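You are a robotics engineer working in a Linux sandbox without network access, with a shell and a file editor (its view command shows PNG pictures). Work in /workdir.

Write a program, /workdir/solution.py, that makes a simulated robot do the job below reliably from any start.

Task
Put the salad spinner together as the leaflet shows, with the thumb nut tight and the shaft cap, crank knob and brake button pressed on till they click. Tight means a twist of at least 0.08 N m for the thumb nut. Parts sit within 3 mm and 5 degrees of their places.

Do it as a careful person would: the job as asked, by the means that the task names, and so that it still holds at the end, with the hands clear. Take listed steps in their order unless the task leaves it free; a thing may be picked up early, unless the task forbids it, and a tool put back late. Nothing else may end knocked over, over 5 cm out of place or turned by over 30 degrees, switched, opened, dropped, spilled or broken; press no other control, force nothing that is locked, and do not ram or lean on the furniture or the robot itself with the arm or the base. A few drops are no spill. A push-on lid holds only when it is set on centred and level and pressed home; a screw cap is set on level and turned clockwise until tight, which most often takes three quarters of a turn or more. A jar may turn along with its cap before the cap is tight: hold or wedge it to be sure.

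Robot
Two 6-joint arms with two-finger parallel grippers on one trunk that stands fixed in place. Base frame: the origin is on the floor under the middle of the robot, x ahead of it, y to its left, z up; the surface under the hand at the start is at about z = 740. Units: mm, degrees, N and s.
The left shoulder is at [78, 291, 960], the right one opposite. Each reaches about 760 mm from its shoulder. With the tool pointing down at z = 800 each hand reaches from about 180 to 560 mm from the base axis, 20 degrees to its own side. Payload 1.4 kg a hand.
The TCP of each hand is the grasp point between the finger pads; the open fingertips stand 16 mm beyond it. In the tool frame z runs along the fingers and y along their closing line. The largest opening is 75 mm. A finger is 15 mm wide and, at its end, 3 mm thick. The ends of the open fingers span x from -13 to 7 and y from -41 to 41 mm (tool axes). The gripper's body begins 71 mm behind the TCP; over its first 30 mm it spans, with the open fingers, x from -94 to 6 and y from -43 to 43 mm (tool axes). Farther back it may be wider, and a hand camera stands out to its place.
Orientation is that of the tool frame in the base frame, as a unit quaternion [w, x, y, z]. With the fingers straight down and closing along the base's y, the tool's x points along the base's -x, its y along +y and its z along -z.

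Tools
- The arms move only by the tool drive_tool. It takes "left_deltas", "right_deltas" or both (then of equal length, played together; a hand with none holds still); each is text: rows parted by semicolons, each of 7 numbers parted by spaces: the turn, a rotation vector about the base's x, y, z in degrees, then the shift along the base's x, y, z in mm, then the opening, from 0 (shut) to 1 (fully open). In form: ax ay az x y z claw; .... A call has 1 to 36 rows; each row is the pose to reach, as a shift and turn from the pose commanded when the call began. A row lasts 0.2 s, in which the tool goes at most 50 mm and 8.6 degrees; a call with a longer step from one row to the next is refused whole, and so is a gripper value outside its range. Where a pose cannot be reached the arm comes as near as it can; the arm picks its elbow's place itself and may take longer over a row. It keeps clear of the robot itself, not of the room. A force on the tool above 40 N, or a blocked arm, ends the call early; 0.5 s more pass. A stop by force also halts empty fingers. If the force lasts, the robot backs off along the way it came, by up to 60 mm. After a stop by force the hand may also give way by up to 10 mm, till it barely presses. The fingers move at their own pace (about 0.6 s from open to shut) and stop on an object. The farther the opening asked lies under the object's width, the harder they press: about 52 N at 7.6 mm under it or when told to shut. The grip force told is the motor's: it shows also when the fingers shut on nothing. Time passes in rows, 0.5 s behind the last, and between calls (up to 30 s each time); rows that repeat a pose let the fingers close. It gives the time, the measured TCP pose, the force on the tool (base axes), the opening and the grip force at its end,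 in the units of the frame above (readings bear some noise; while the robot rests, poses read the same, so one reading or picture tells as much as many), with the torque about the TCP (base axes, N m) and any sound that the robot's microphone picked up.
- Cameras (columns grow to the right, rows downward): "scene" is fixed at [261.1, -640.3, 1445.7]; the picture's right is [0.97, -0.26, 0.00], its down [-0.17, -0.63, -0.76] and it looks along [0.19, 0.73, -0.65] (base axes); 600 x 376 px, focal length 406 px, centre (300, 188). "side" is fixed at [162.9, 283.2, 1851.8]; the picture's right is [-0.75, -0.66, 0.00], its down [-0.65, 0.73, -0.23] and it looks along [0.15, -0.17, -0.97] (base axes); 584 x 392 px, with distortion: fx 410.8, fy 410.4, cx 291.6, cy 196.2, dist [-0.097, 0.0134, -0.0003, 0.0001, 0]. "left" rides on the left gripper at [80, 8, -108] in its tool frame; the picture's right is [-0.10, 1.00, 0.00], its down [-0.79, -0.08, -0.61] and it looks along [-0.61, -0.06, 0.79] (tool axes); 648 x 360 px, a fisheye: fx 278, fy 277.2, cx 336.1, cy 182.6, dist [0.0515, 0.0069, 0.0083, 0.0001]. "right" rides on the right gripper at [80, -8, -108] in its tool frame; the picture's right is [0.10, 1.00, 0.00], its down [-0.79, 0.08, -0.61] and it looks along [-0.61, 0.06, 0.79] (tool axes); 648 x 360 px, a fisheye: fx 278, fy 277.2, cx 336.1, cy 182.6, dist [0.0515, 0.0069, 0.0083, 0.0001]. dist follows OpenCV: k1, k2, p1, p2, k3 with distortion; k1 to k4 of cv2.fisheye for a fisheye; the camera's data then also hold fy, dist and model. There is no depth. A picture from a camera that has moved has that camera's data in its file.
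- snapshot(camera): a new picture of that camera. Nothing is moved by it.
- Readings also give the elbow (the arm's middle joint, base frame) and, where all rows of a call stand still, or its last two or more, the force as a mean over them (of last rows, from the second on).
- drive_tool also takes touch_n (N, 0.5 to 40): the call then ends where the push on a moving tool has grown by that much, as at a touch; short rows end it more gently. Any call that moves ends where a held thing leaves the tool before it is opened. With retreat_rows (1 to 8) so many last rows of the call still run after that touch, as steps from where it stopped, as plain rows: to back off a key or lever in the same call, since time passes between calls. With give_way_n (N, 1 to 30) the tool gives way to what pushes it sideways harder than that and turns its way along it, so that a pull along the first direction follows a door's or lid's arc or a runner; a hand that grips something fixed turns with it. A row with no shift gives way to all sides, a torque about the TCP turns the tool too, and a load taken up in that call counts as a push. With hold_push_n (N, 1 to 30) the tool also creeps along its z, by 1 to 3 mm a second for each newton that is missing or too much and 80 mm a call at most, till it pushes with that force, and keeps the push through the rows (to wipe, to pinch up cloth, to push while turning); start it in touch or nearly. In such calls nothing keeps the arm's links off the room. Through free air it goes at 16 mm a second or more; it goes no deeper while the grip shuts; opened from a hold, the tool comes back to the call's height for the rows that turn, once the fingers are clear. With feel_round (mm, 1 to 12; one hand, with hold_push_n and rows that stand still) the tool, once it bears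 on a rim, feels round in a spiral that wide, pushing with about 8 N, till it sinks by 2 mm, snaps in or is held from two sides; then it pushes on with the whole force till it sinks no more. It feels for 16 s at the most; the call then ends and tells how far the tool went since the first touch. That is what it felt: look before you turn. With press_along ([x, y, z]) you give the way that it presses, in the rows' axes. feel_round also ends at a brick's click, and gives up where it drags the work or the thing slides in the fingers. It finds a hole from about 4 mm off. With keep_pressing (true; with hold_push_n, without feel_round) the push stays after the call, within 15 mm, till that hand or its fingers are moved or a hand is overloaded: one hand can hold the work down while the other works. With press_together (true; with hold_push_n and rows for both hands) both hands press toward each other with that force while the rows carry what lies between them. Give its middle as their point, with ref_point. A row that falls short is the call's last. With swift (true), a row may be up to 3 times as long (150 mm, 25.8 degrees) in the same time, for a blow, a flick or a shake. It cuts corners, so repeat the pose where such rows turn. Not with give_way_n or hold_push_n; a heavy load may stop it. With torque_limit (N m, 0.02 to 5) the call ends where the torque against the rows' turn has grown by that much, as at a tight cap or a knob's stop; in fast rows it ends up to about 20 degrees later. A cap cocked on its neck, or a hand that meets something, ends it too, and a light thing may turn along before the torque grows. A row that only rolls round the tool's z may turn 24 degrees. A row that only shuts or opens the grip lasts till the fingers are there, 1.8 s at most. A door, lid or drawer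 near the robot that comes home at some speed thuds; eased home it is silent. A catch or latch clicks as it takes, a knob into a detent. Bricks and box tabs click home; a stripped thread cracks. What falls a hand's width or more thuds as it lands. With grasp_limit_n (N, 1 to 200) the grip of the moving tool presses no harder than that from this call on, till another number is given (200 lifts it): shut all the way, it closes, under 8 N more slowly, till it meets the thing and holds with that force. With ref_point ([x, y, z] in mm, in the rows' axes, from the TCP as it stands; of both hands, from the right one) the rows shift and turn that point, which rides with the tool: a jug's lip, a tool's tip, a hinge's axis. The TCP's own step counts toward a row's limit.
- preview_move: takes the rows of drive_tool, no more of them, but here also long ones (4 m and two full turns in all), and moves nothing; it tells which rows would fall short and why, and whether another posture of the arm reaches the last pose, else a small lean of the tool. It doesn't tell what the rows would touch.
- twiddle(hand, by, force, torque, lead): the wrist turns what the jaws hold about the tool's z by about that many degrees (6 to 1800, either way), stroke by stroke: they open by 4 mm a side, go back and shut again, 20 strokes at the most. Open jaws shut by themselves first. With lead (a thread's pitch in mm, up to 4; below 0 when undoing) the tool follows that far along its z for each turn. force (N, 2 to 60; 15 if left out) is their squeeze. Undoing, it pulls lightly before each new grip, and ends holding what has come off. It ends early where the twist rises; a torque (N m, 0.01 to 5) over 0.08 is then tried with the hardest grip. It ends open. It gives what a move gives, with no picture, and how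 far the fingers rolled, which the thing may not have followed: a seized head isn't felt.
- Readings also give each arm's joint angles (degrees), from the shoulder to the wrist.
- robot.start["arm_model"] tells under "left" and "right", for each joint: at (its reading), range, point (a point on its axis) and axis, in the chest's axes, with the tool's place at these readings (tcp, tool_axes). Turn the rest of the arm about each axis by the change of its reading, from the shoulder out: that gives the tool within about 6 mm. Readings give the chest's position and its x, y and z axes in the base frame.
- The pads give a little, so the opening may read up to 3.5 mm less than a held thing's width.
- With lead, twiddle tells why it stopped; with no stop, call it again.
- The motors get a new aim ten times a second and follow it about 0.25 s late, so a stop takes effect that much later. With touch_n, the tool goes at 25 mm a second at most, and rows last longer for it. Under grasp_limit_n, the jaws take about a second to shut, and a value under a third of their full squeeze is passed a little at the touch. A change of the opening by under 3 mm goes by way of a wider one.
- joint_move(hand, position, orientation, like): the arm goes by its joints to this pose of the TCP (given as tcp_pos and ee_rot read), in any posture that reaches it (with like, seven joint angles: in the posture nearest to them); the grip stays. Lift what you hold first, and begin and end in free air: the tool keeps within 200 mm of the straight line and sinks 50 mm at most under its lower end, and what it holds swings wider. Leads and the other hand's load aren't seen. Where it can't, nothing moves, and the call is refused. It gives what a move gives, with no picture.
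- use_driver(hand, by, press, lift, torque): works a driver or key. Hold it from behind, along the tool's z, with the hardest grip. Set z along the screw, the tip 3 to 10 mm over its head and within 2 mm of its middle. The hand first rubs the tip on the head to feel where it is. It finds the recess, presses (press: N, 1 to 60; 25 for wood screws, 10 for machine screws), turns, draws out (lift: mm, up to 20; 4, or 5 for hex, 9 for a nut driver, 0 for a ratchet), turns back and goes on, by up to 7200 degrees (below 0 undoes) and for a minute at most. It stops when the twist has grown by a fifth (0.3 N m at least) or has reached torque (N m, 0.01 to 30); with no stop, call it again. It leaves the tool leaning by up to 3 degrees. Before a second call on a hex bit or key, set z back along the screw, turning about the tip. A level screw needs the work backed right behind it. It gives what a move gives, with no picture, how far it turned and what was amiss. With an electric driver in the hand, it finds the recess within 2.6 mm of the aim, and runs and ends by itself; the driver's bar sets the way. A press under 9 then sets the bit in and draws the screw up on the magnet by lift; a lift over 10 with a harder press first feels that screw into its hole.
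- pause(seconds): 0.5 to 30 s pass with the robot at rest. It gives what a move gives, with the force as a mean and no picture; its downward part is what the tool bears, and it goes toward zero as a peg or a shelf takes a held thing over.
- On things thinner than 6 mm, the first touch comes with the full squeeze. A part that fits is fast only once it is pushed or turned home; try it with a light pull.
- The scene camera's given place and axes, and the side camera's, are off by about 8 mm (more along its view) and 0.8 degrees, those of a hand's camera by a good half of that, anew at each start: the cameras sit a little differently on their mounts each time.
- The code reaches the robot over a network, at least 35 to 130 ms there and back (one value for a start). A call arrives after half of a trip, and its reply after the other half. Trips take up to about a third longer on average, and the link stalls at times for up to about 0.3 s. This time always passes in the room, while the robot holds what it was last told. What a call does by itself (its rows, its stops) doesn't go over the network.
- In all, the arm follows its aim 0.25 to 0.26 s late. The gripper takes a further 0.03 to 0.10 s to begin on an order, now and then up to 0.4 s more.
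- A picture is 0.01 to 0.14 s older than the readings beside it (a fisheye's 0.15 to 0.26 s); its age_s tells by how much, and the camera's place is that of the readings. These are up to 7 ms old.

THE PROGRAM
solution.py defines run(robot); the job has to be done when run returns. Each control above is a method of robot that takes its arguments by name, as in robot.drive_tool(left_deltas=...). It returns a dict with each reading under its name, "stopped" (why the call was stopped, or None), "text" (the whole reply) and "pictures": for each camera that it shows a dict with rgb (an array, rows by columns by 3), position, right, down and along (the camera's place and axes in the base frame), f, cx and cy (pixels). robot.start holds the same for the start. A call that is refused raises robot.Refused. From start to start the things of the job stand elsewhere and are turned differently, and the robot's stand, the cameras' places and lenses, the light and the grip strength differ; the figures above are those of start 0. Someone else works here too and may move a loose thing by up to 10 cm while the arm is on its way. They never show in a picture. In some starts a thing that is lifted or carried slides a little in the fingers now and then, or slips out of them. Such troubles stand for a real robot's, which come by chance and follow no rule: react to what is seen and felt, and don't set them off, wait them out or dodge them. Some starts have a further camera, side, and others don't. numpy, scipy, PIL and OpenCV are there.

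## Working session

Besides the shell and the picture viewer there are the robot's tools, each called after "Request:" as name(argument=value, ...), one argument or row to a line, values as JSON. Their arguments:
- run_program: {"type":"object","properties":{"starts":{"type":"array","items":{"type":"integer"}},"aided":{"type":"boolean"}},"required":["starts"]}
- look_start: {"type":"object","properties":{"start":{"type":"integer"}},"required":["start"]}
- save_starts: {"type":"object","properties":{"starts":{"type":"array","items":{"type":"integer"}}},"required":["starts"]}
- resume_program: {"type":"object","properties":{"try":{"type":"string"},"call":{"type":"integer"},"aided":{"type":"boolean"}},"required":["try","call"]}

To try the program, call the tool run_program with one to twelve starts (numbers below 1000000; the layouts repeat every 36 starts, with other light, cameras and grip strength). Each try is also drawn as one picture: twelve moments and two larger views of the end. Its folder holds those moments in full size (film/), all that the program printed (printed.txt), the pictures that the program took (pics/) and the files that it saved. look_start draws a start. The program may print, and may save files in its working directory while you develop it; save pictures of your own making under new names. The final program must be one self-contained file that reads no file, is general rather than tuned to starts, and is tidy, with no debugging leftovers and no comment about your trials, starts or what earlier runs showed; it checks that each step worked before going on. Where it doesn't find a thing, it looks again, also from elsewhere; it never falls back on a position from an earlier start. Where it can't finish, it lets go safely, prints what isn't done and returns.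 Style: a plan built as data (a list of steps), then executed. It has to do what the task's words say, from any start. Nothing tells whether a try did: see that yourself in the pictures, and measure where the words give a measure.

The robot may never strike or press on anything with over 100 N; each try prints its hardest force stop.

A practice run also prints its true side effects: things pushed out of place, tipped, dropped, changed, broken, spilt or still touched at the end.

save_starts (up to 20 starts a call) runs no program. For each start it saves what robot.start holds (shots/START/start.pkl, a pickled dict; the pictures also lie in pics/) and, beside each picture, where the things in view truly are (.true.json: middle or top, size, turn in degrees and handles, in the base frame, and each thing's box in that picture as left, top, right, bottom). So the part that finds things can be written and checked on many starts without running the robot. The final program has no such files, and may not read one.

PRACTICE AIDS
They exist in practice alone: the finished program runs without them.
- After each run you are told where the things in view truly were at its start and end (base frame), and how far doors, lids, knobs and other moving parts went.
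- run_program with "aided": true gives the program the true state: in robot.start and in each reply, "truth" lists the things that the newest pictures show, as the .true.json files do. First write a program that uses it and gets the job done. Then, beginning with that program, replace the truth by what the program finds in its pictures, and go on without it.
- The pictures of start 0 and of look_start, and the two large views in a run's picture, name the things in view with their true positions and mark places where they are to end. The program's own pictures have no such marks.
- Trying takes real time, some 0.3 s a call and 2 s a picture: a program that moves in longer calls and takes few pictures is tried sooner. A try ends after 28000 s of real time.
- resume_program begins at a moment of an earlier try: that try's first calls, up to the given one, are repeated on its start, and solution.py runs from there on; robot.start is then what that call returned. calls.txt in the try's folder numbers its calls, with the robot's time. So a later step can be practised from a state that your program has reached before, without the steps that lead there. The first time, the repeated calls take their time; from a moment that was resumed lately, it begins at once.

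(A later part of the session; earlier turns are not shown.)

```bash
cd /workdir && ls -la . src tmp runs
```

```text
.:
total 52
drwxr-xr-x  8 agent agent 4096 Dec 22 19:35 .
drwxr-xr-x 22 root  root  4096 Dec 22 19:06 ..
drwxr-xr-x  2 agent agent 4096 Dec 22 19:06 pics
drwxr-xr-x 29 agent agent 4096 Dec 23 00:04 runs
drwxr-xr-x 38 agent agent 4096 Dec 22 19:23 shots
-rw-r--r--  1 agent agent 6176 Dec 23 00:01 solution.py
drwxr-xr-x  2 agent agent 4096 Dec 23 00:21 src
drwxr-xr-x  3 agent agent 4096 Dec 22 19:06 start0
drwxr-xr-x  2 agent agent 4096 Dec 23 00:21 tmp
-rw-r--r--  1 agent agent  806 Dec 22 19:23 tools.py

runs:
total 116
drwxr-xr-x 29 agent agent 4096 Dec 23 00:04 .
drwxr-xr-x  8 agent agent 4096 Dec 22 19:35 ..
drwxr-xr-x  3 agent agent 4096 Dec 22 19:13 002_start1
drwxr-xr-x  4 agent agent 4096 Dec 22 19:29 004_start0
drwxr-xr-x  4 agent agent 4096 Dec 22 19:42 005_start0
drwxr-xr-x  4 agent agent 4096 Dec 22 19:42 005_start1
drwxr-xr-x  4 agent agent 4096 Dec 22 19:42 005_start18
drwxr-xr-x  4 agent agent 4096 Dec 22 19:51 006_start0
drwxr-xr-x  4 agent agent 4096 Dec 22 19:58 007_start0
drwxr-xr-x  4 agent agent 4096 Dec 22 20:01 008_start0
drwxr-xr-x  4 agent agent 4096 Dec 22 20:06 009_start0
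drwxr-xr-x  4 agent agent 4096 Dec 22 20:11 010_start0
drwxr-xr-x  4 agent agent 4096 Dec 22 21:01 011_start0
drwxr-xr-x  4 agent agent 4096 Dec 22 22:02 012_start0
drwxr-xr-x  4 agent agent 4096 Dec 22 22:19 013_start0
drwxr-xr-x  4 agent agent 4096 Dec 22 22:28 014_start0
drwxr-xr-x  4 agent agent 4096 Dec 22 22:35 015_start0
drwxr-xr-x  4 agent agent 4096 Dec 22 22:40 016_start0
drwxr-xr-x  4 agent agent 4096 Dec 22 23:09 017_start0
drwxr-xr-x  4 agent agent 4096 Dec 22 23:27 018_start0
drwxr-xr-x  4 agent agent 4096 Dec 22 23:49 019_start0
drwxr-xr-x  4 agent agent 4096 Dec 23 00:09 020_start38
drwxr-xr-x  4 agent agent 4096 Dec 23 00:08 020_start39
drwxr-xr-x  4 agent agent 4096 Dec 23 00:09 020_start40
drwxr-xr-x  4 agent agent 4096 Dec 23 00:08 020_start46
drwxr-xr-x  4 agent agent 4096 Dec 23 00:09 020_start47
drwxr-xr-x  4 agent agent 4096 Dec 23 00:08 020_start56
drwxr-xr-x  4 agent agent 4096 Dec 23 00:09 020_start64
drwxr-xr-x  4 agent agent 4096 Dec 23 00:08 020_start68

src:
total 124
drwxr-xr-x 2 agent agent  4096 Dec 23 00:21 .
drwxr-xr-x 8 agent agent  4096 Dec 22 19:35 ..
-rw-r--r-- 1 agent agent  3624 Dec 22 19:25 base0.py
-rw-r--r-- 1 agent agent   675 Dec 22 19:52 cal0.py
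-rw-r--r-- 1 agent agent  1717 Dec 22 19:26 e1.py
-rw-r--r-- 1 agent agent  1214 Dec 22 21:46 e10.py
-rw-r--r-- 1 agent agent  1301 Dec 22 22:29 e11.py
-rw-r--r-- 1 agent agent  1498 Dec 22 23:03 e12.py
-rw-r--r-- 1 agent agent  1554 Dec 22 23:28 e13.py
-rw-r--r-- 1 agent agent  2552 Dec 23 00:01 e14.py
-rw-r--r-- 1 agent agent  2000 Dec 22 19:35 e2.py
-rw-r--r-- 1 agent agent  1429 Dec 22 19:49 e3.py
-rw-r--r-- 1 agent agent  4742 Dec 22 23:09 e4.py
-rw-r--r-- 1 agent agent  1002 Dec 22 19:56 e5.py
-rw-r--r-- 1 agent agent  1273 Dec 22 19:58 e6.py
-rw-r--r-- 1 agent agent   766 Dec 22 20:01 e7.py
-rw-r--r-- 1 agent agent   892 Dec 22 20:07 e8.py
-rw-r--r-- 1 agent agent  1702 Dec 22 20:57 e9.py
-rw-r--r-- 1 agent agent  7020 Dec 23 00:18 p1_geom.py
-rw-r--r-- 1 agent agent  7807 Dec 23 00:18 p2_shapes.py
-rw-r--r-- 1 agent agent 14285 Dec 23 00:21 p3_vision.py
-rw-r--r-- 1 agent agent 11186 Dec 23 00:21 p4_world.py
-rw-r--r-- 1 agent agent  2051 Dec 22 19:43 vis0.py

tmp:
total 4756
drwxr-xr-x 2 agent agent    4096 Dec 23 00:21 .
drwxr-xr-x 8 agent agent    4096 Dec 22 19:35 ..
-rw-r--r-- 1 agent agent    1357 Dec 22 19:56 cal.pkl
-rw-r--r-- 1 agent agent    1090 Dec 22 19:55 calfit.py
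-rw-r--r-- 1 agent agent 1432406 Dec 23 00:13 col.pkl
-rw-r--r-- 1 agent agent    1724 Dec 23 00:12 col.py
-rw-r--r-- 1 agent agent    1294 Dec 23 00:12 col2.py
-rw-r--r-- 1 agent agent    2101 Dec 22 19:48 err.py
-rw-r--r-- 1 agent agent    2004 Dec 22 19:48 err2.py
-rw-r--r-- 1 agent agent    1786 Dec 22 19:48 err3.py
-rw-r--r-- 1 agent agent    1269 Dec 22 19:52 fing.py
-rw-r--r-- 1 agent agent    1115 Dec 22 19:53 fing2.py
-rw-r--r-- 1 agent agent    3540 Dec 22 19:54 fing3.py
-rw-r--r-- 1 agent agent    1049 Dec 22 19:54 fric.py
-rw-r--r-- 1 agent agent     986 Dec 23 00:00 lay.py
-rw-r--r-- 1 agent agent     807 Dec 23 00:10 odd.py
-rw-r--r-- 1 agent agent    1619 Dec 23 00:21 off.py
-rw-r--r-- 1 agent agent    1051 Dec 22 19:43 ov.py
-rw-r--r-- 1 agent agent    6235 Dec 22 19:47 pnp.py
-rw-r--r-- 1 agent agent  792901 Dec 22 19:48 poses.pkl
-rw-r--r-- 1 agent agent    1648 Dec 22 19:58 prof.py
-rw-r--r-- 1 agent agent    1584 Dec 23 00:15 prof2.py
-rw-r--r-- 1 agent agent     598 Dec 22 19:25 reach.py
-rw-r--r-- 1 agent agent     695 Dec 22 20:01 show.py
-rw-r--r-- 1 agent agent     754 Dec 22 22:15 small.py
-rw-r--r-- 1 agent agent     807 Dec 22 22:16 small2.py
-rw-r--r-- 1 agent agent     264 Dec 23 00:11 sv.py
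-rw-r--r-- 1 agent agent     600 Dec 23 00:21 t_cal.py
-rw-r--r-- 1 agent agent     979 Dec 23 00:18 t_kin.py
-rw-r--r-- 1 agent agent 1203206 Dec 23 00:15 v.png
-rw-r--r-- 1 agent agent 1319166 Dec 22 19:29 v2.png
```

```bash
cd /workdir && cat src/p1_geom.py src/p2_shapes.py
```

```text
"""Puts the salad spinner together with two arms and their hand cameras.

The parts are known by their shapes. Their places, and the errors of the arms' readings, are
estimated together from the outlines in the pictures. Units: mm, degrees, N.
"""
import math
from dataclasses import dataclass, field
from itertools import combinations, product

import cv2
import numpy as np
from scipy.spatial import ConvexHull
from scipy.spatial.transform import Rotation

X, Y, Z = np.eye(3)
TABLE_TOP, BOARD_TOP = 740., 752.


class Trouble(Exception):
    """A step did not work out; it may be tried again."""


# ---------------------------------------------------------------- geometry

def norm(v):
    return np.linalg.norm(v, axis=-1)


def unit(v):
    return v / (norm(v)[..., None] + 1e-12)


def turn(vector):
    return Rotation.from_rotvec(np.array(vector, float), degrees=True).as_matrix()


def turn_of(matrix):
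    return Rotation.from_matrix(matrix).as_rotvec(degrees=True)


def about(axis, degrees):
    return turn(np.asarray(degrees, float)[..., None] * axis)


def pose(place=(0, 0, 0), axes=np.eye(3)):
    place = np.asarray(place, float)
    result = np.zeros(np.broadcast_shapes(place.shape[:-1], axes.shape[:-2]) + (4, 4))
    result[..., :3, :3], result[..., :3, 3], result[..., 3, 3] = axes, place, 1
    return result


def inverse(frame):
    return np.linalg.inv(frame)


def carry(frame, points):
    return np.asarray(points, float) @ np.swapaxes(frame[..., :3, :3], -1, -2) + (
        frame[:3, 3] if frame.ndim == 2 else frame[..., None, :3, 3])


def shifted(frame, by):
    return pose(by) @ frame


def spun(frame, centre, rotation):
    return pose(centre - rotation @ centre, rotation) @ frame


def tilt_of(axis):
    return np.degrees(np.arccos(np.clip(axis[..., 2], -1, 1)))


def heading(vector):
    return np.degrees(np.arctan2(vector[..., 1], vector[..., 0]))


def wrapped(degrees, period=360):
    return (degrees + period / 2) % period - period / 2


def leaning(axis):
    """The shortest turn that takes the vertical to this axis."""
    hinge = np.cross(Z, axis)
    return about(unit(hinge) if norm(hinge) > 1e-6 else X, tilt_of(axis))


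def tool_axes(yaw, pitch):
    """Fingers down, then swung forward by pitch about their closing line, then turned by yaw."""
    return about(Z, yaw) @ about(-Y, pitch) @ np.diag([-1., 1, -1])


def ring(radius, count, height=0., phase=0.):
    angle = (np.arange(count) + phase) * 2 * np.pi / count
    return np.c_[radius * np.cos(angle), radius * np.sin(angle), np.full(count, float(height))]


def grid(*ranges):
    return np.stack(np.meshgrid(*ranges, indexing='ij'), -1).reshape(-1, len(ranges)).astype(float)


def motions(frame):
    """Twists (shift, turn about the origin) for a mm along and a degree about each axis."""
    axes = frame[:3, :3]
    spin = axes * math.radians(1)
    return np.block([[axes, np.cross(frame[:3, 3], spin.T).T], [np.zeros((3, 3)), spin]])


class Chain:
    """An arm's kinematics: a base joint, three parallel joints and a two-joint wrist."""
    USED = [0, 1, 3, 4, 5, 6]
    REST = np.array([0., 0, 90, 90, 90, 0])
    IDEAL = np.array([Z, Y, Y, Y, X, Z])

    def __init__(self, model, chest):
        self.limits = np.array(model['range'], float)[self.USED]
        at = np.array(model['at'])[self.USED]
        moved, points, axes = np.eye(4), [], []
        for joint, change in zip(self.USED, self.REST - at):
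            point, axis = np.add(model['point'][joint], chest), unit(np.array(model['axis'][joint]))
            points.append(carry(moved, point))
            axes.append(moved[:3, :3] @ axis)
            moved = moved @ spun(np.eye(4), point, about(axis, change))
        self.signs = np.sign((np.array(axes) * self.IDEAL).sum(1))
        self.points = np.array(points)
        self.points[:, 1] = self.points[0, 1]
        self.points[4:, 0], self.points[4:, 2] = points[5][0], points[4][2]
        self.home = pose(carry(moved, np.add(model['tcp'], chest)), tool_axes(0, 0))
        self.base = self.points[0] * [1, 1, 0]

    def links(self, joints):
        frames, moved = [], np.eye(4)
        for i, (point, axis) in enumerate(zip(self.points, self.IDEAL)):
            rotation = about(axis, (joints[..., i] - self.REST[i]) * self.signs[i])
            moved = moved @ pose(point - rotation @ point, rotation)
            frames.append(moved)
        return frames

    def tool(self, joints):
        return self.links(joints)[-1] @ self.home

    def twists(self, joints):
        """The tool's twist for a degree of each joint, and a point on each joint's axis."""
        frames = np.array(self.links(joints))
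        points = np.einsum('nij,nj->ni', frames[:, :3, :3], self.points) + frames[:, :3, 3]
        spin = np.einsum('nij,nj->ni', frames[:, :3, :3], self.IDEAL * self.signs[:, None]) * math.radians(1)
        return np.c_[np.cross(points, spin), spin].T, points

    def joints(self, tool):
        """Joint angles for tool poses; out of reach, the elbow comes out as zero or less."""
        moved = tool @ inverse(self.home)
        centre = moved[..., :3, :3] @ self.points[5] + moved[..., :3, 3] - self.base
        swing = heading(centre)
        wrist = about(Z, -swing) @ moved[..., :3, :3]
        pitch = np.arctan2(wrist[..., 0, 2], wrist[..., 2, 2])
        flat = (self.points - self.base) @ [1j, 0, 1]
        upper, fore = flat[2] - flat[1], flat[3] - flat[2]
        goal = (1j * norm(centre[..., :2]) + centre[..., 2]
                - (flat[5] - flat[3]) * np.exp(1j * pitch) - flat[1])
        cosine = (abs(goal) ** 2 - abs(upper) ** 2 - abs(fore) ** 2) / (2 * abs(upper * fore))
        elbow = np.arccos(np.clip(cosine, -1, 1)) - np.angle(fore / upper)
        shoulder = np.angle(goal / (upper + fore * np.exp(1j * elbow)))
        angles = np.degrees([np.radians(swing), shoulder, elbow, pitch - shoulder - elbow,
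                             np.arcsin(np.clip(-wrist[..., 1, 2], -1, 1)),
                             np.arctan2(wrist[..., 1, 0], wrist[..., 1, 1])])
        result = np.moveaxis(angles, 0, -1) * self.signs + self.REST
        result[..., 2] = np.where(cosine < 1, result[..., 2], -1)
        return result

    def margin(self, joints):
        """Degrees left to the nearest joint limit or to a stretched elbow."""
        room = np.minimum(joints - self.limits[:, 0], self.limits[:, 1] - joints).min(-1)
        return np.minimum(room, joints[..., 2] - 22)

    def weight_torques(self, joints, load):
        twists, points = self.twists(joints)
        tool = self.tool(joints)
        masses = [(1, 1.4, points[1:3].mean(0)), (2, 1., points[2:4].mean(0)), (3, .5, points[4]),
                  (5, .9, carry(tool, [-30, 0, -95])), (5, load, tool[:3, 3])]
        torques = np.zeros(6)
        for last, mass, centre in masses:
            drop = -(twists[2] + np.cross(twists[3:].T, centre)[:, 2]) / math.radians(1)
            torques[:last + 1] += mass * 9.81e-3 * drop[:last + 1]
        return torques


# ---------------------------------------------------------------- shapes

@dataclass
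class Solid:
    """A convex piece. Each edge sample holds its place, its tangent and its two faces' normals."""
    colour: str
    corners: np.ndarray
    planes: np.ndarray
    edges: np.ndarray
    opaque: bool = True


def samples(points, tangents, one, other):
    return np.stack(np.broadcast_arrays(points, tangents, one, other), -2).reshape(-1, 4, 3)


def drum(colour, radius, low, high, top=None, at=(0, 0), opaque=True):
    top = radius if top is None else top
    count, shift = int(np.clip(top * 2.4, 12, 96)), np.r_[at, 0]
    slope = Z * (radius - top) / (high - low)
    out = ring(1, count)
    edges = [samples(out * r + Z * z + shift, np.cross(Z, out), unit(out + slope), face)
             for r, z, face in ((radius, low, -Z), (top, high, Z))]
    out, rungs = ring(1, 36), int(np.clip((high - low) / 3, 0, 8))
    for part in (np.arange(rungs) + .5) / max(rungs, 1):
        points = out * (radius + (top - radius) * part) + Z * (low + (high - low) * part) + shift
        edges.append(samples(points, unit(Z * (high - low) + out * (top - radius)),
                             unit(ring(1, 36, phase=.5) + slope), unit(ring(1, 36, phase=-.5) + slope)))
    out = ring(1, min(count, 48))
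    corners = np.r_[out * radius + Z * low, out * top + Z * high] + shift
    sides = unit(out + slope)
    planes = np.r_[np.c_[sides, -(sides * corners[:len(out)]).sum(1)], [[0, 0, -1, low], [0, 0, 1, -high]]]
    return Solid(colour, corners, planes, np.concatenate(edges), opaque)


def prism(colour, corners, spacing=4., opaque=True):
    corners = np.array(corners, float)
    planes = np.unique(ConvexHull(corners).equations.round(5), axis=0)
    touching = abs(corners @ planes[:, :3].T + planes[:, 3]) < 1e-2
    edges = []
    for a, b in combinations(range(len(planes)), 2):
        ends = corners[touching[:, a] & touching[:, b]]
        if len(ends) == 2:
            count = round(norm(ends[1] - ends[0]) / spacing)
            points = ends[0] + np.outer((np.arange(count) + .5) / max(count, 1), ends[1] - ends[0])
            edges.append(samples(points, unit(ends[1] - ends[0]), planes[a, :3], planes[b, :3]))
    return Solid(colour, corners, planes, np.concatenate(edges), opaque)


def block(colour, xs, ys, zs, spacing=4., opaque=True):
    return prism(colour, list(product(xs, ys, zs)), spacing, opaque)


def teeth(count, root, tip, half_width, low, high):
    tooth = [(r, side * w, z) for r, w, zs in ((root - .5, half_width, (low, high)), (tip, .55, (low + 1.5, high - 1.5)))
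             for side in (1, -1) for z in zs]
    return [prism('red', tooth @ about(Z, 360 * i / count).T, 6.) for i in range(count)]


def mark(colour, points, tangents, facing=Z):
    """A flat contour with the named colour on its left; it hides nothing."""
    return colour, samples(points, tangents, facing, np.cross(tangents, facing))


def round_mark(colour, radius, height, count, at=(0, 0), inside=1):
    out = ring(1, count)
    return mark(colour, out * radius + np.r_[at, height], np.cross(Z, out) * inside)


def straight_mark(colour, start, end, count):
    start, end = np.array(start, float), np.array(end, float)
    return mark(colour, start + np.outer((np.arange(count) + .5) / count, end - start), unit(end - start))


class Shape:
    def __init__(self, solids, marks=(), period=0.):
        self.solids, self.period = solids, period
        self.corners = np.concatenate([s.corners for s in solids])
        self.height = self.corners[:, 2].max()
        self.radius = norm(self.corners[:, :2]).max()
        self.middle = (self.corners.min(0) + self.corners.max(0)) / 2
        self.extent = norm(self.corners - self.middle).max()
        contours = [(s.colour, s.edges) for s in solids if s.colour] + list(marks)
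        self.edges = np.concatenate([np.zeros((0, 4, 3))] + [e for _, e in contours])
        self.colours = np.array([c for c, e in contours for _ in e], dtype='U8')
        self.is_mark = np.arange(len(self.edges)) >= sum(len(s.edges) for s in solids if s.colour)
        self.planes = np.concatenate([s.planes for s in solids])
        self.starts = np.cumsum([0] + [len(s.planes) for s in solids[:-1]])
        self.opaque = np.array([s.opaque for s in solids])
        self.solid_colours = np.array([s.colour for s in solids], dtype='U8')

    def hit(self, origin, rays):
        """Depth and colour of the first opaque solid on each ray."""
        rate, room = rays @ self.planes[:, :3].T + 1e-12, -(self.planes[:, :3] @ origin + self.planes[:, 3])
        depth = room / rate
        enter = np.maximum.reduceat(np.where(rate < 0, depth, -np.inf), self.starts, axis=1)
        leave = np.minimum.reduceat(np.where(rate > 0, depth, np.inf), self.starts, axis=1)
        enter[(enter >= leave) | (enter <= 0) | ~self.opaque] = np.inf
        return enter.min(1), self.solid_colours[enter.argmin(1)]

    def distance(self, points):
        """A lower bound of each point's distance to the shape, negative inside."""
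        sides = points @ self.planes[:, :3].T + self.planes[:, 3]
        return np.maximum.reduceat(sides, self.starts, axis=-1).min(-1)


STUD, PEG, HANDLE, CRANK_PIN = (45., 0.), (0., -60.), (-48., 0.), (25., 0.)
BOARD_FRONT, BOARD_BACK, BOARD_SIDE, TABLE_FRONT = -164.4, 150., 429.3, -204.2

SHAPES = {
    'board': Shape(
        [block('', (BOARD_FRONT, 165), (-BOARD_SIDE, BOARD_SIDE), (-12, 0), 500.),
         block('', (BOARD_BACK, 165), (-BOARD_SIDE, BOARD_SIDE), (0, 26), 500.)],
        [straight_mark('light', (BOARD_FRONT, BOARD_SIDE, 0), (BOARD_FRONT, -BOARD_SIDE, 0), 70),
         straight_mark('any', (TABLE_FRONT, BOARD_SIDE, -12), (TABLE_FRONT, -BOARD_SIDE, -12), 50),
         straight_mark('light', (BOARD_FRONT, -BOARD_SIDE, 0), (BOARD_BACK, -BOARD_SIDE, 0), 20),
         straight_mark('light', (BOARD_BACK, BOARD_SIDE, 0), (BOARD_FRONT, BOARD_SIDE, 0), 20)]),
    'bowl': Shape(
        [drum('', 76, 0, 95, top=89, opaque=False), drum('white', 16, 5, 8.4)],
        [round_mark('tinted', 60.3, .6, 60, inside=-1), round_mark('any', 88.7, 95.4, 72)]),
    'basket': Shape([drum('green', 64, 0, 70, top=76.5), drum('green', 78.5, 70, 76, top=79.2)]),
    'disc': Shape([drum('yellow', 79, 7, 10), drum('', 70, 0, 7), drum('yellow', 6, 10, 21.5),
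                   drum('yellow', 4.3, 21.5, 33), drum('yellow', 3, 33, 42)]),
    'lid': Shape(
        [drum('white', 93.6, 8, 11.2), drum('', 84, 0, 8), block('green', (-56, -40), (-32, 32), (11.2, 33)),
         drum('metal', 4, 11.2, 32, at=STUD), drum('metal', 3, 32, 43, at=STUD), drum('', 6, 11.2, 19, at=PEG)],
        [round_mark('any', 6.2, 11.2, 12)], period=360),
    'gear': Shape([drum('red', 9.6, 0, 12)] + teeth(10, 9.6, 14.6, 2.1, 0, 12), period=36),
    'wheel': Shape([drum('red', 29.6, 0, 11), drum('red', 9, 11, 21), drum('metal', 3, 11, 24, at=CRANK_PIN)]
                   + teeth(26, 29.6, 34.5, 2.1, 0, 11), period=360 / 26),
    'cap': Shape([drum('green', 10, 0, 16)]),
    'nut': Shape([drum('black', 12, 0, 16)]),
    'knob': Shape([drum('pale', 9, 0, 32)], [round_mark('white', 8.8, 32, 20)]),
    'button': Shape([drum('orange', 13, 0, 14)]),
}


def finger(side):
    outline = [(6.27, 0, 15), (-5.4, 0, 15), (6.27, 2.72, 15), (-5.4, 2.72, 15),
               (6.27, 0, -11), (-27.6, 0, -11), (6.27, 7.3, -11), (-20, 7.3, -11)]
    root = outline[4:] + [(6.27, 0, -71), (-79, 0, -71), (6.27, 24, -52), (6.27, 24, -71), (-60, 20, -71)]
    return Shape([prism('black', np.multiply(outline, (1, side, 1)), 2.5),
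                  prism('', np.multiply(root, (1, side, 1)), 50.)])


FINGERS = {1: finger(1), -1: finger(-1)}
PALM = Shape([block('', (-94, 7), (-45, 45), (-150, -68), 100.), block('', (-60, 8), (-62, 62), (-80, -64), 100.)])
```

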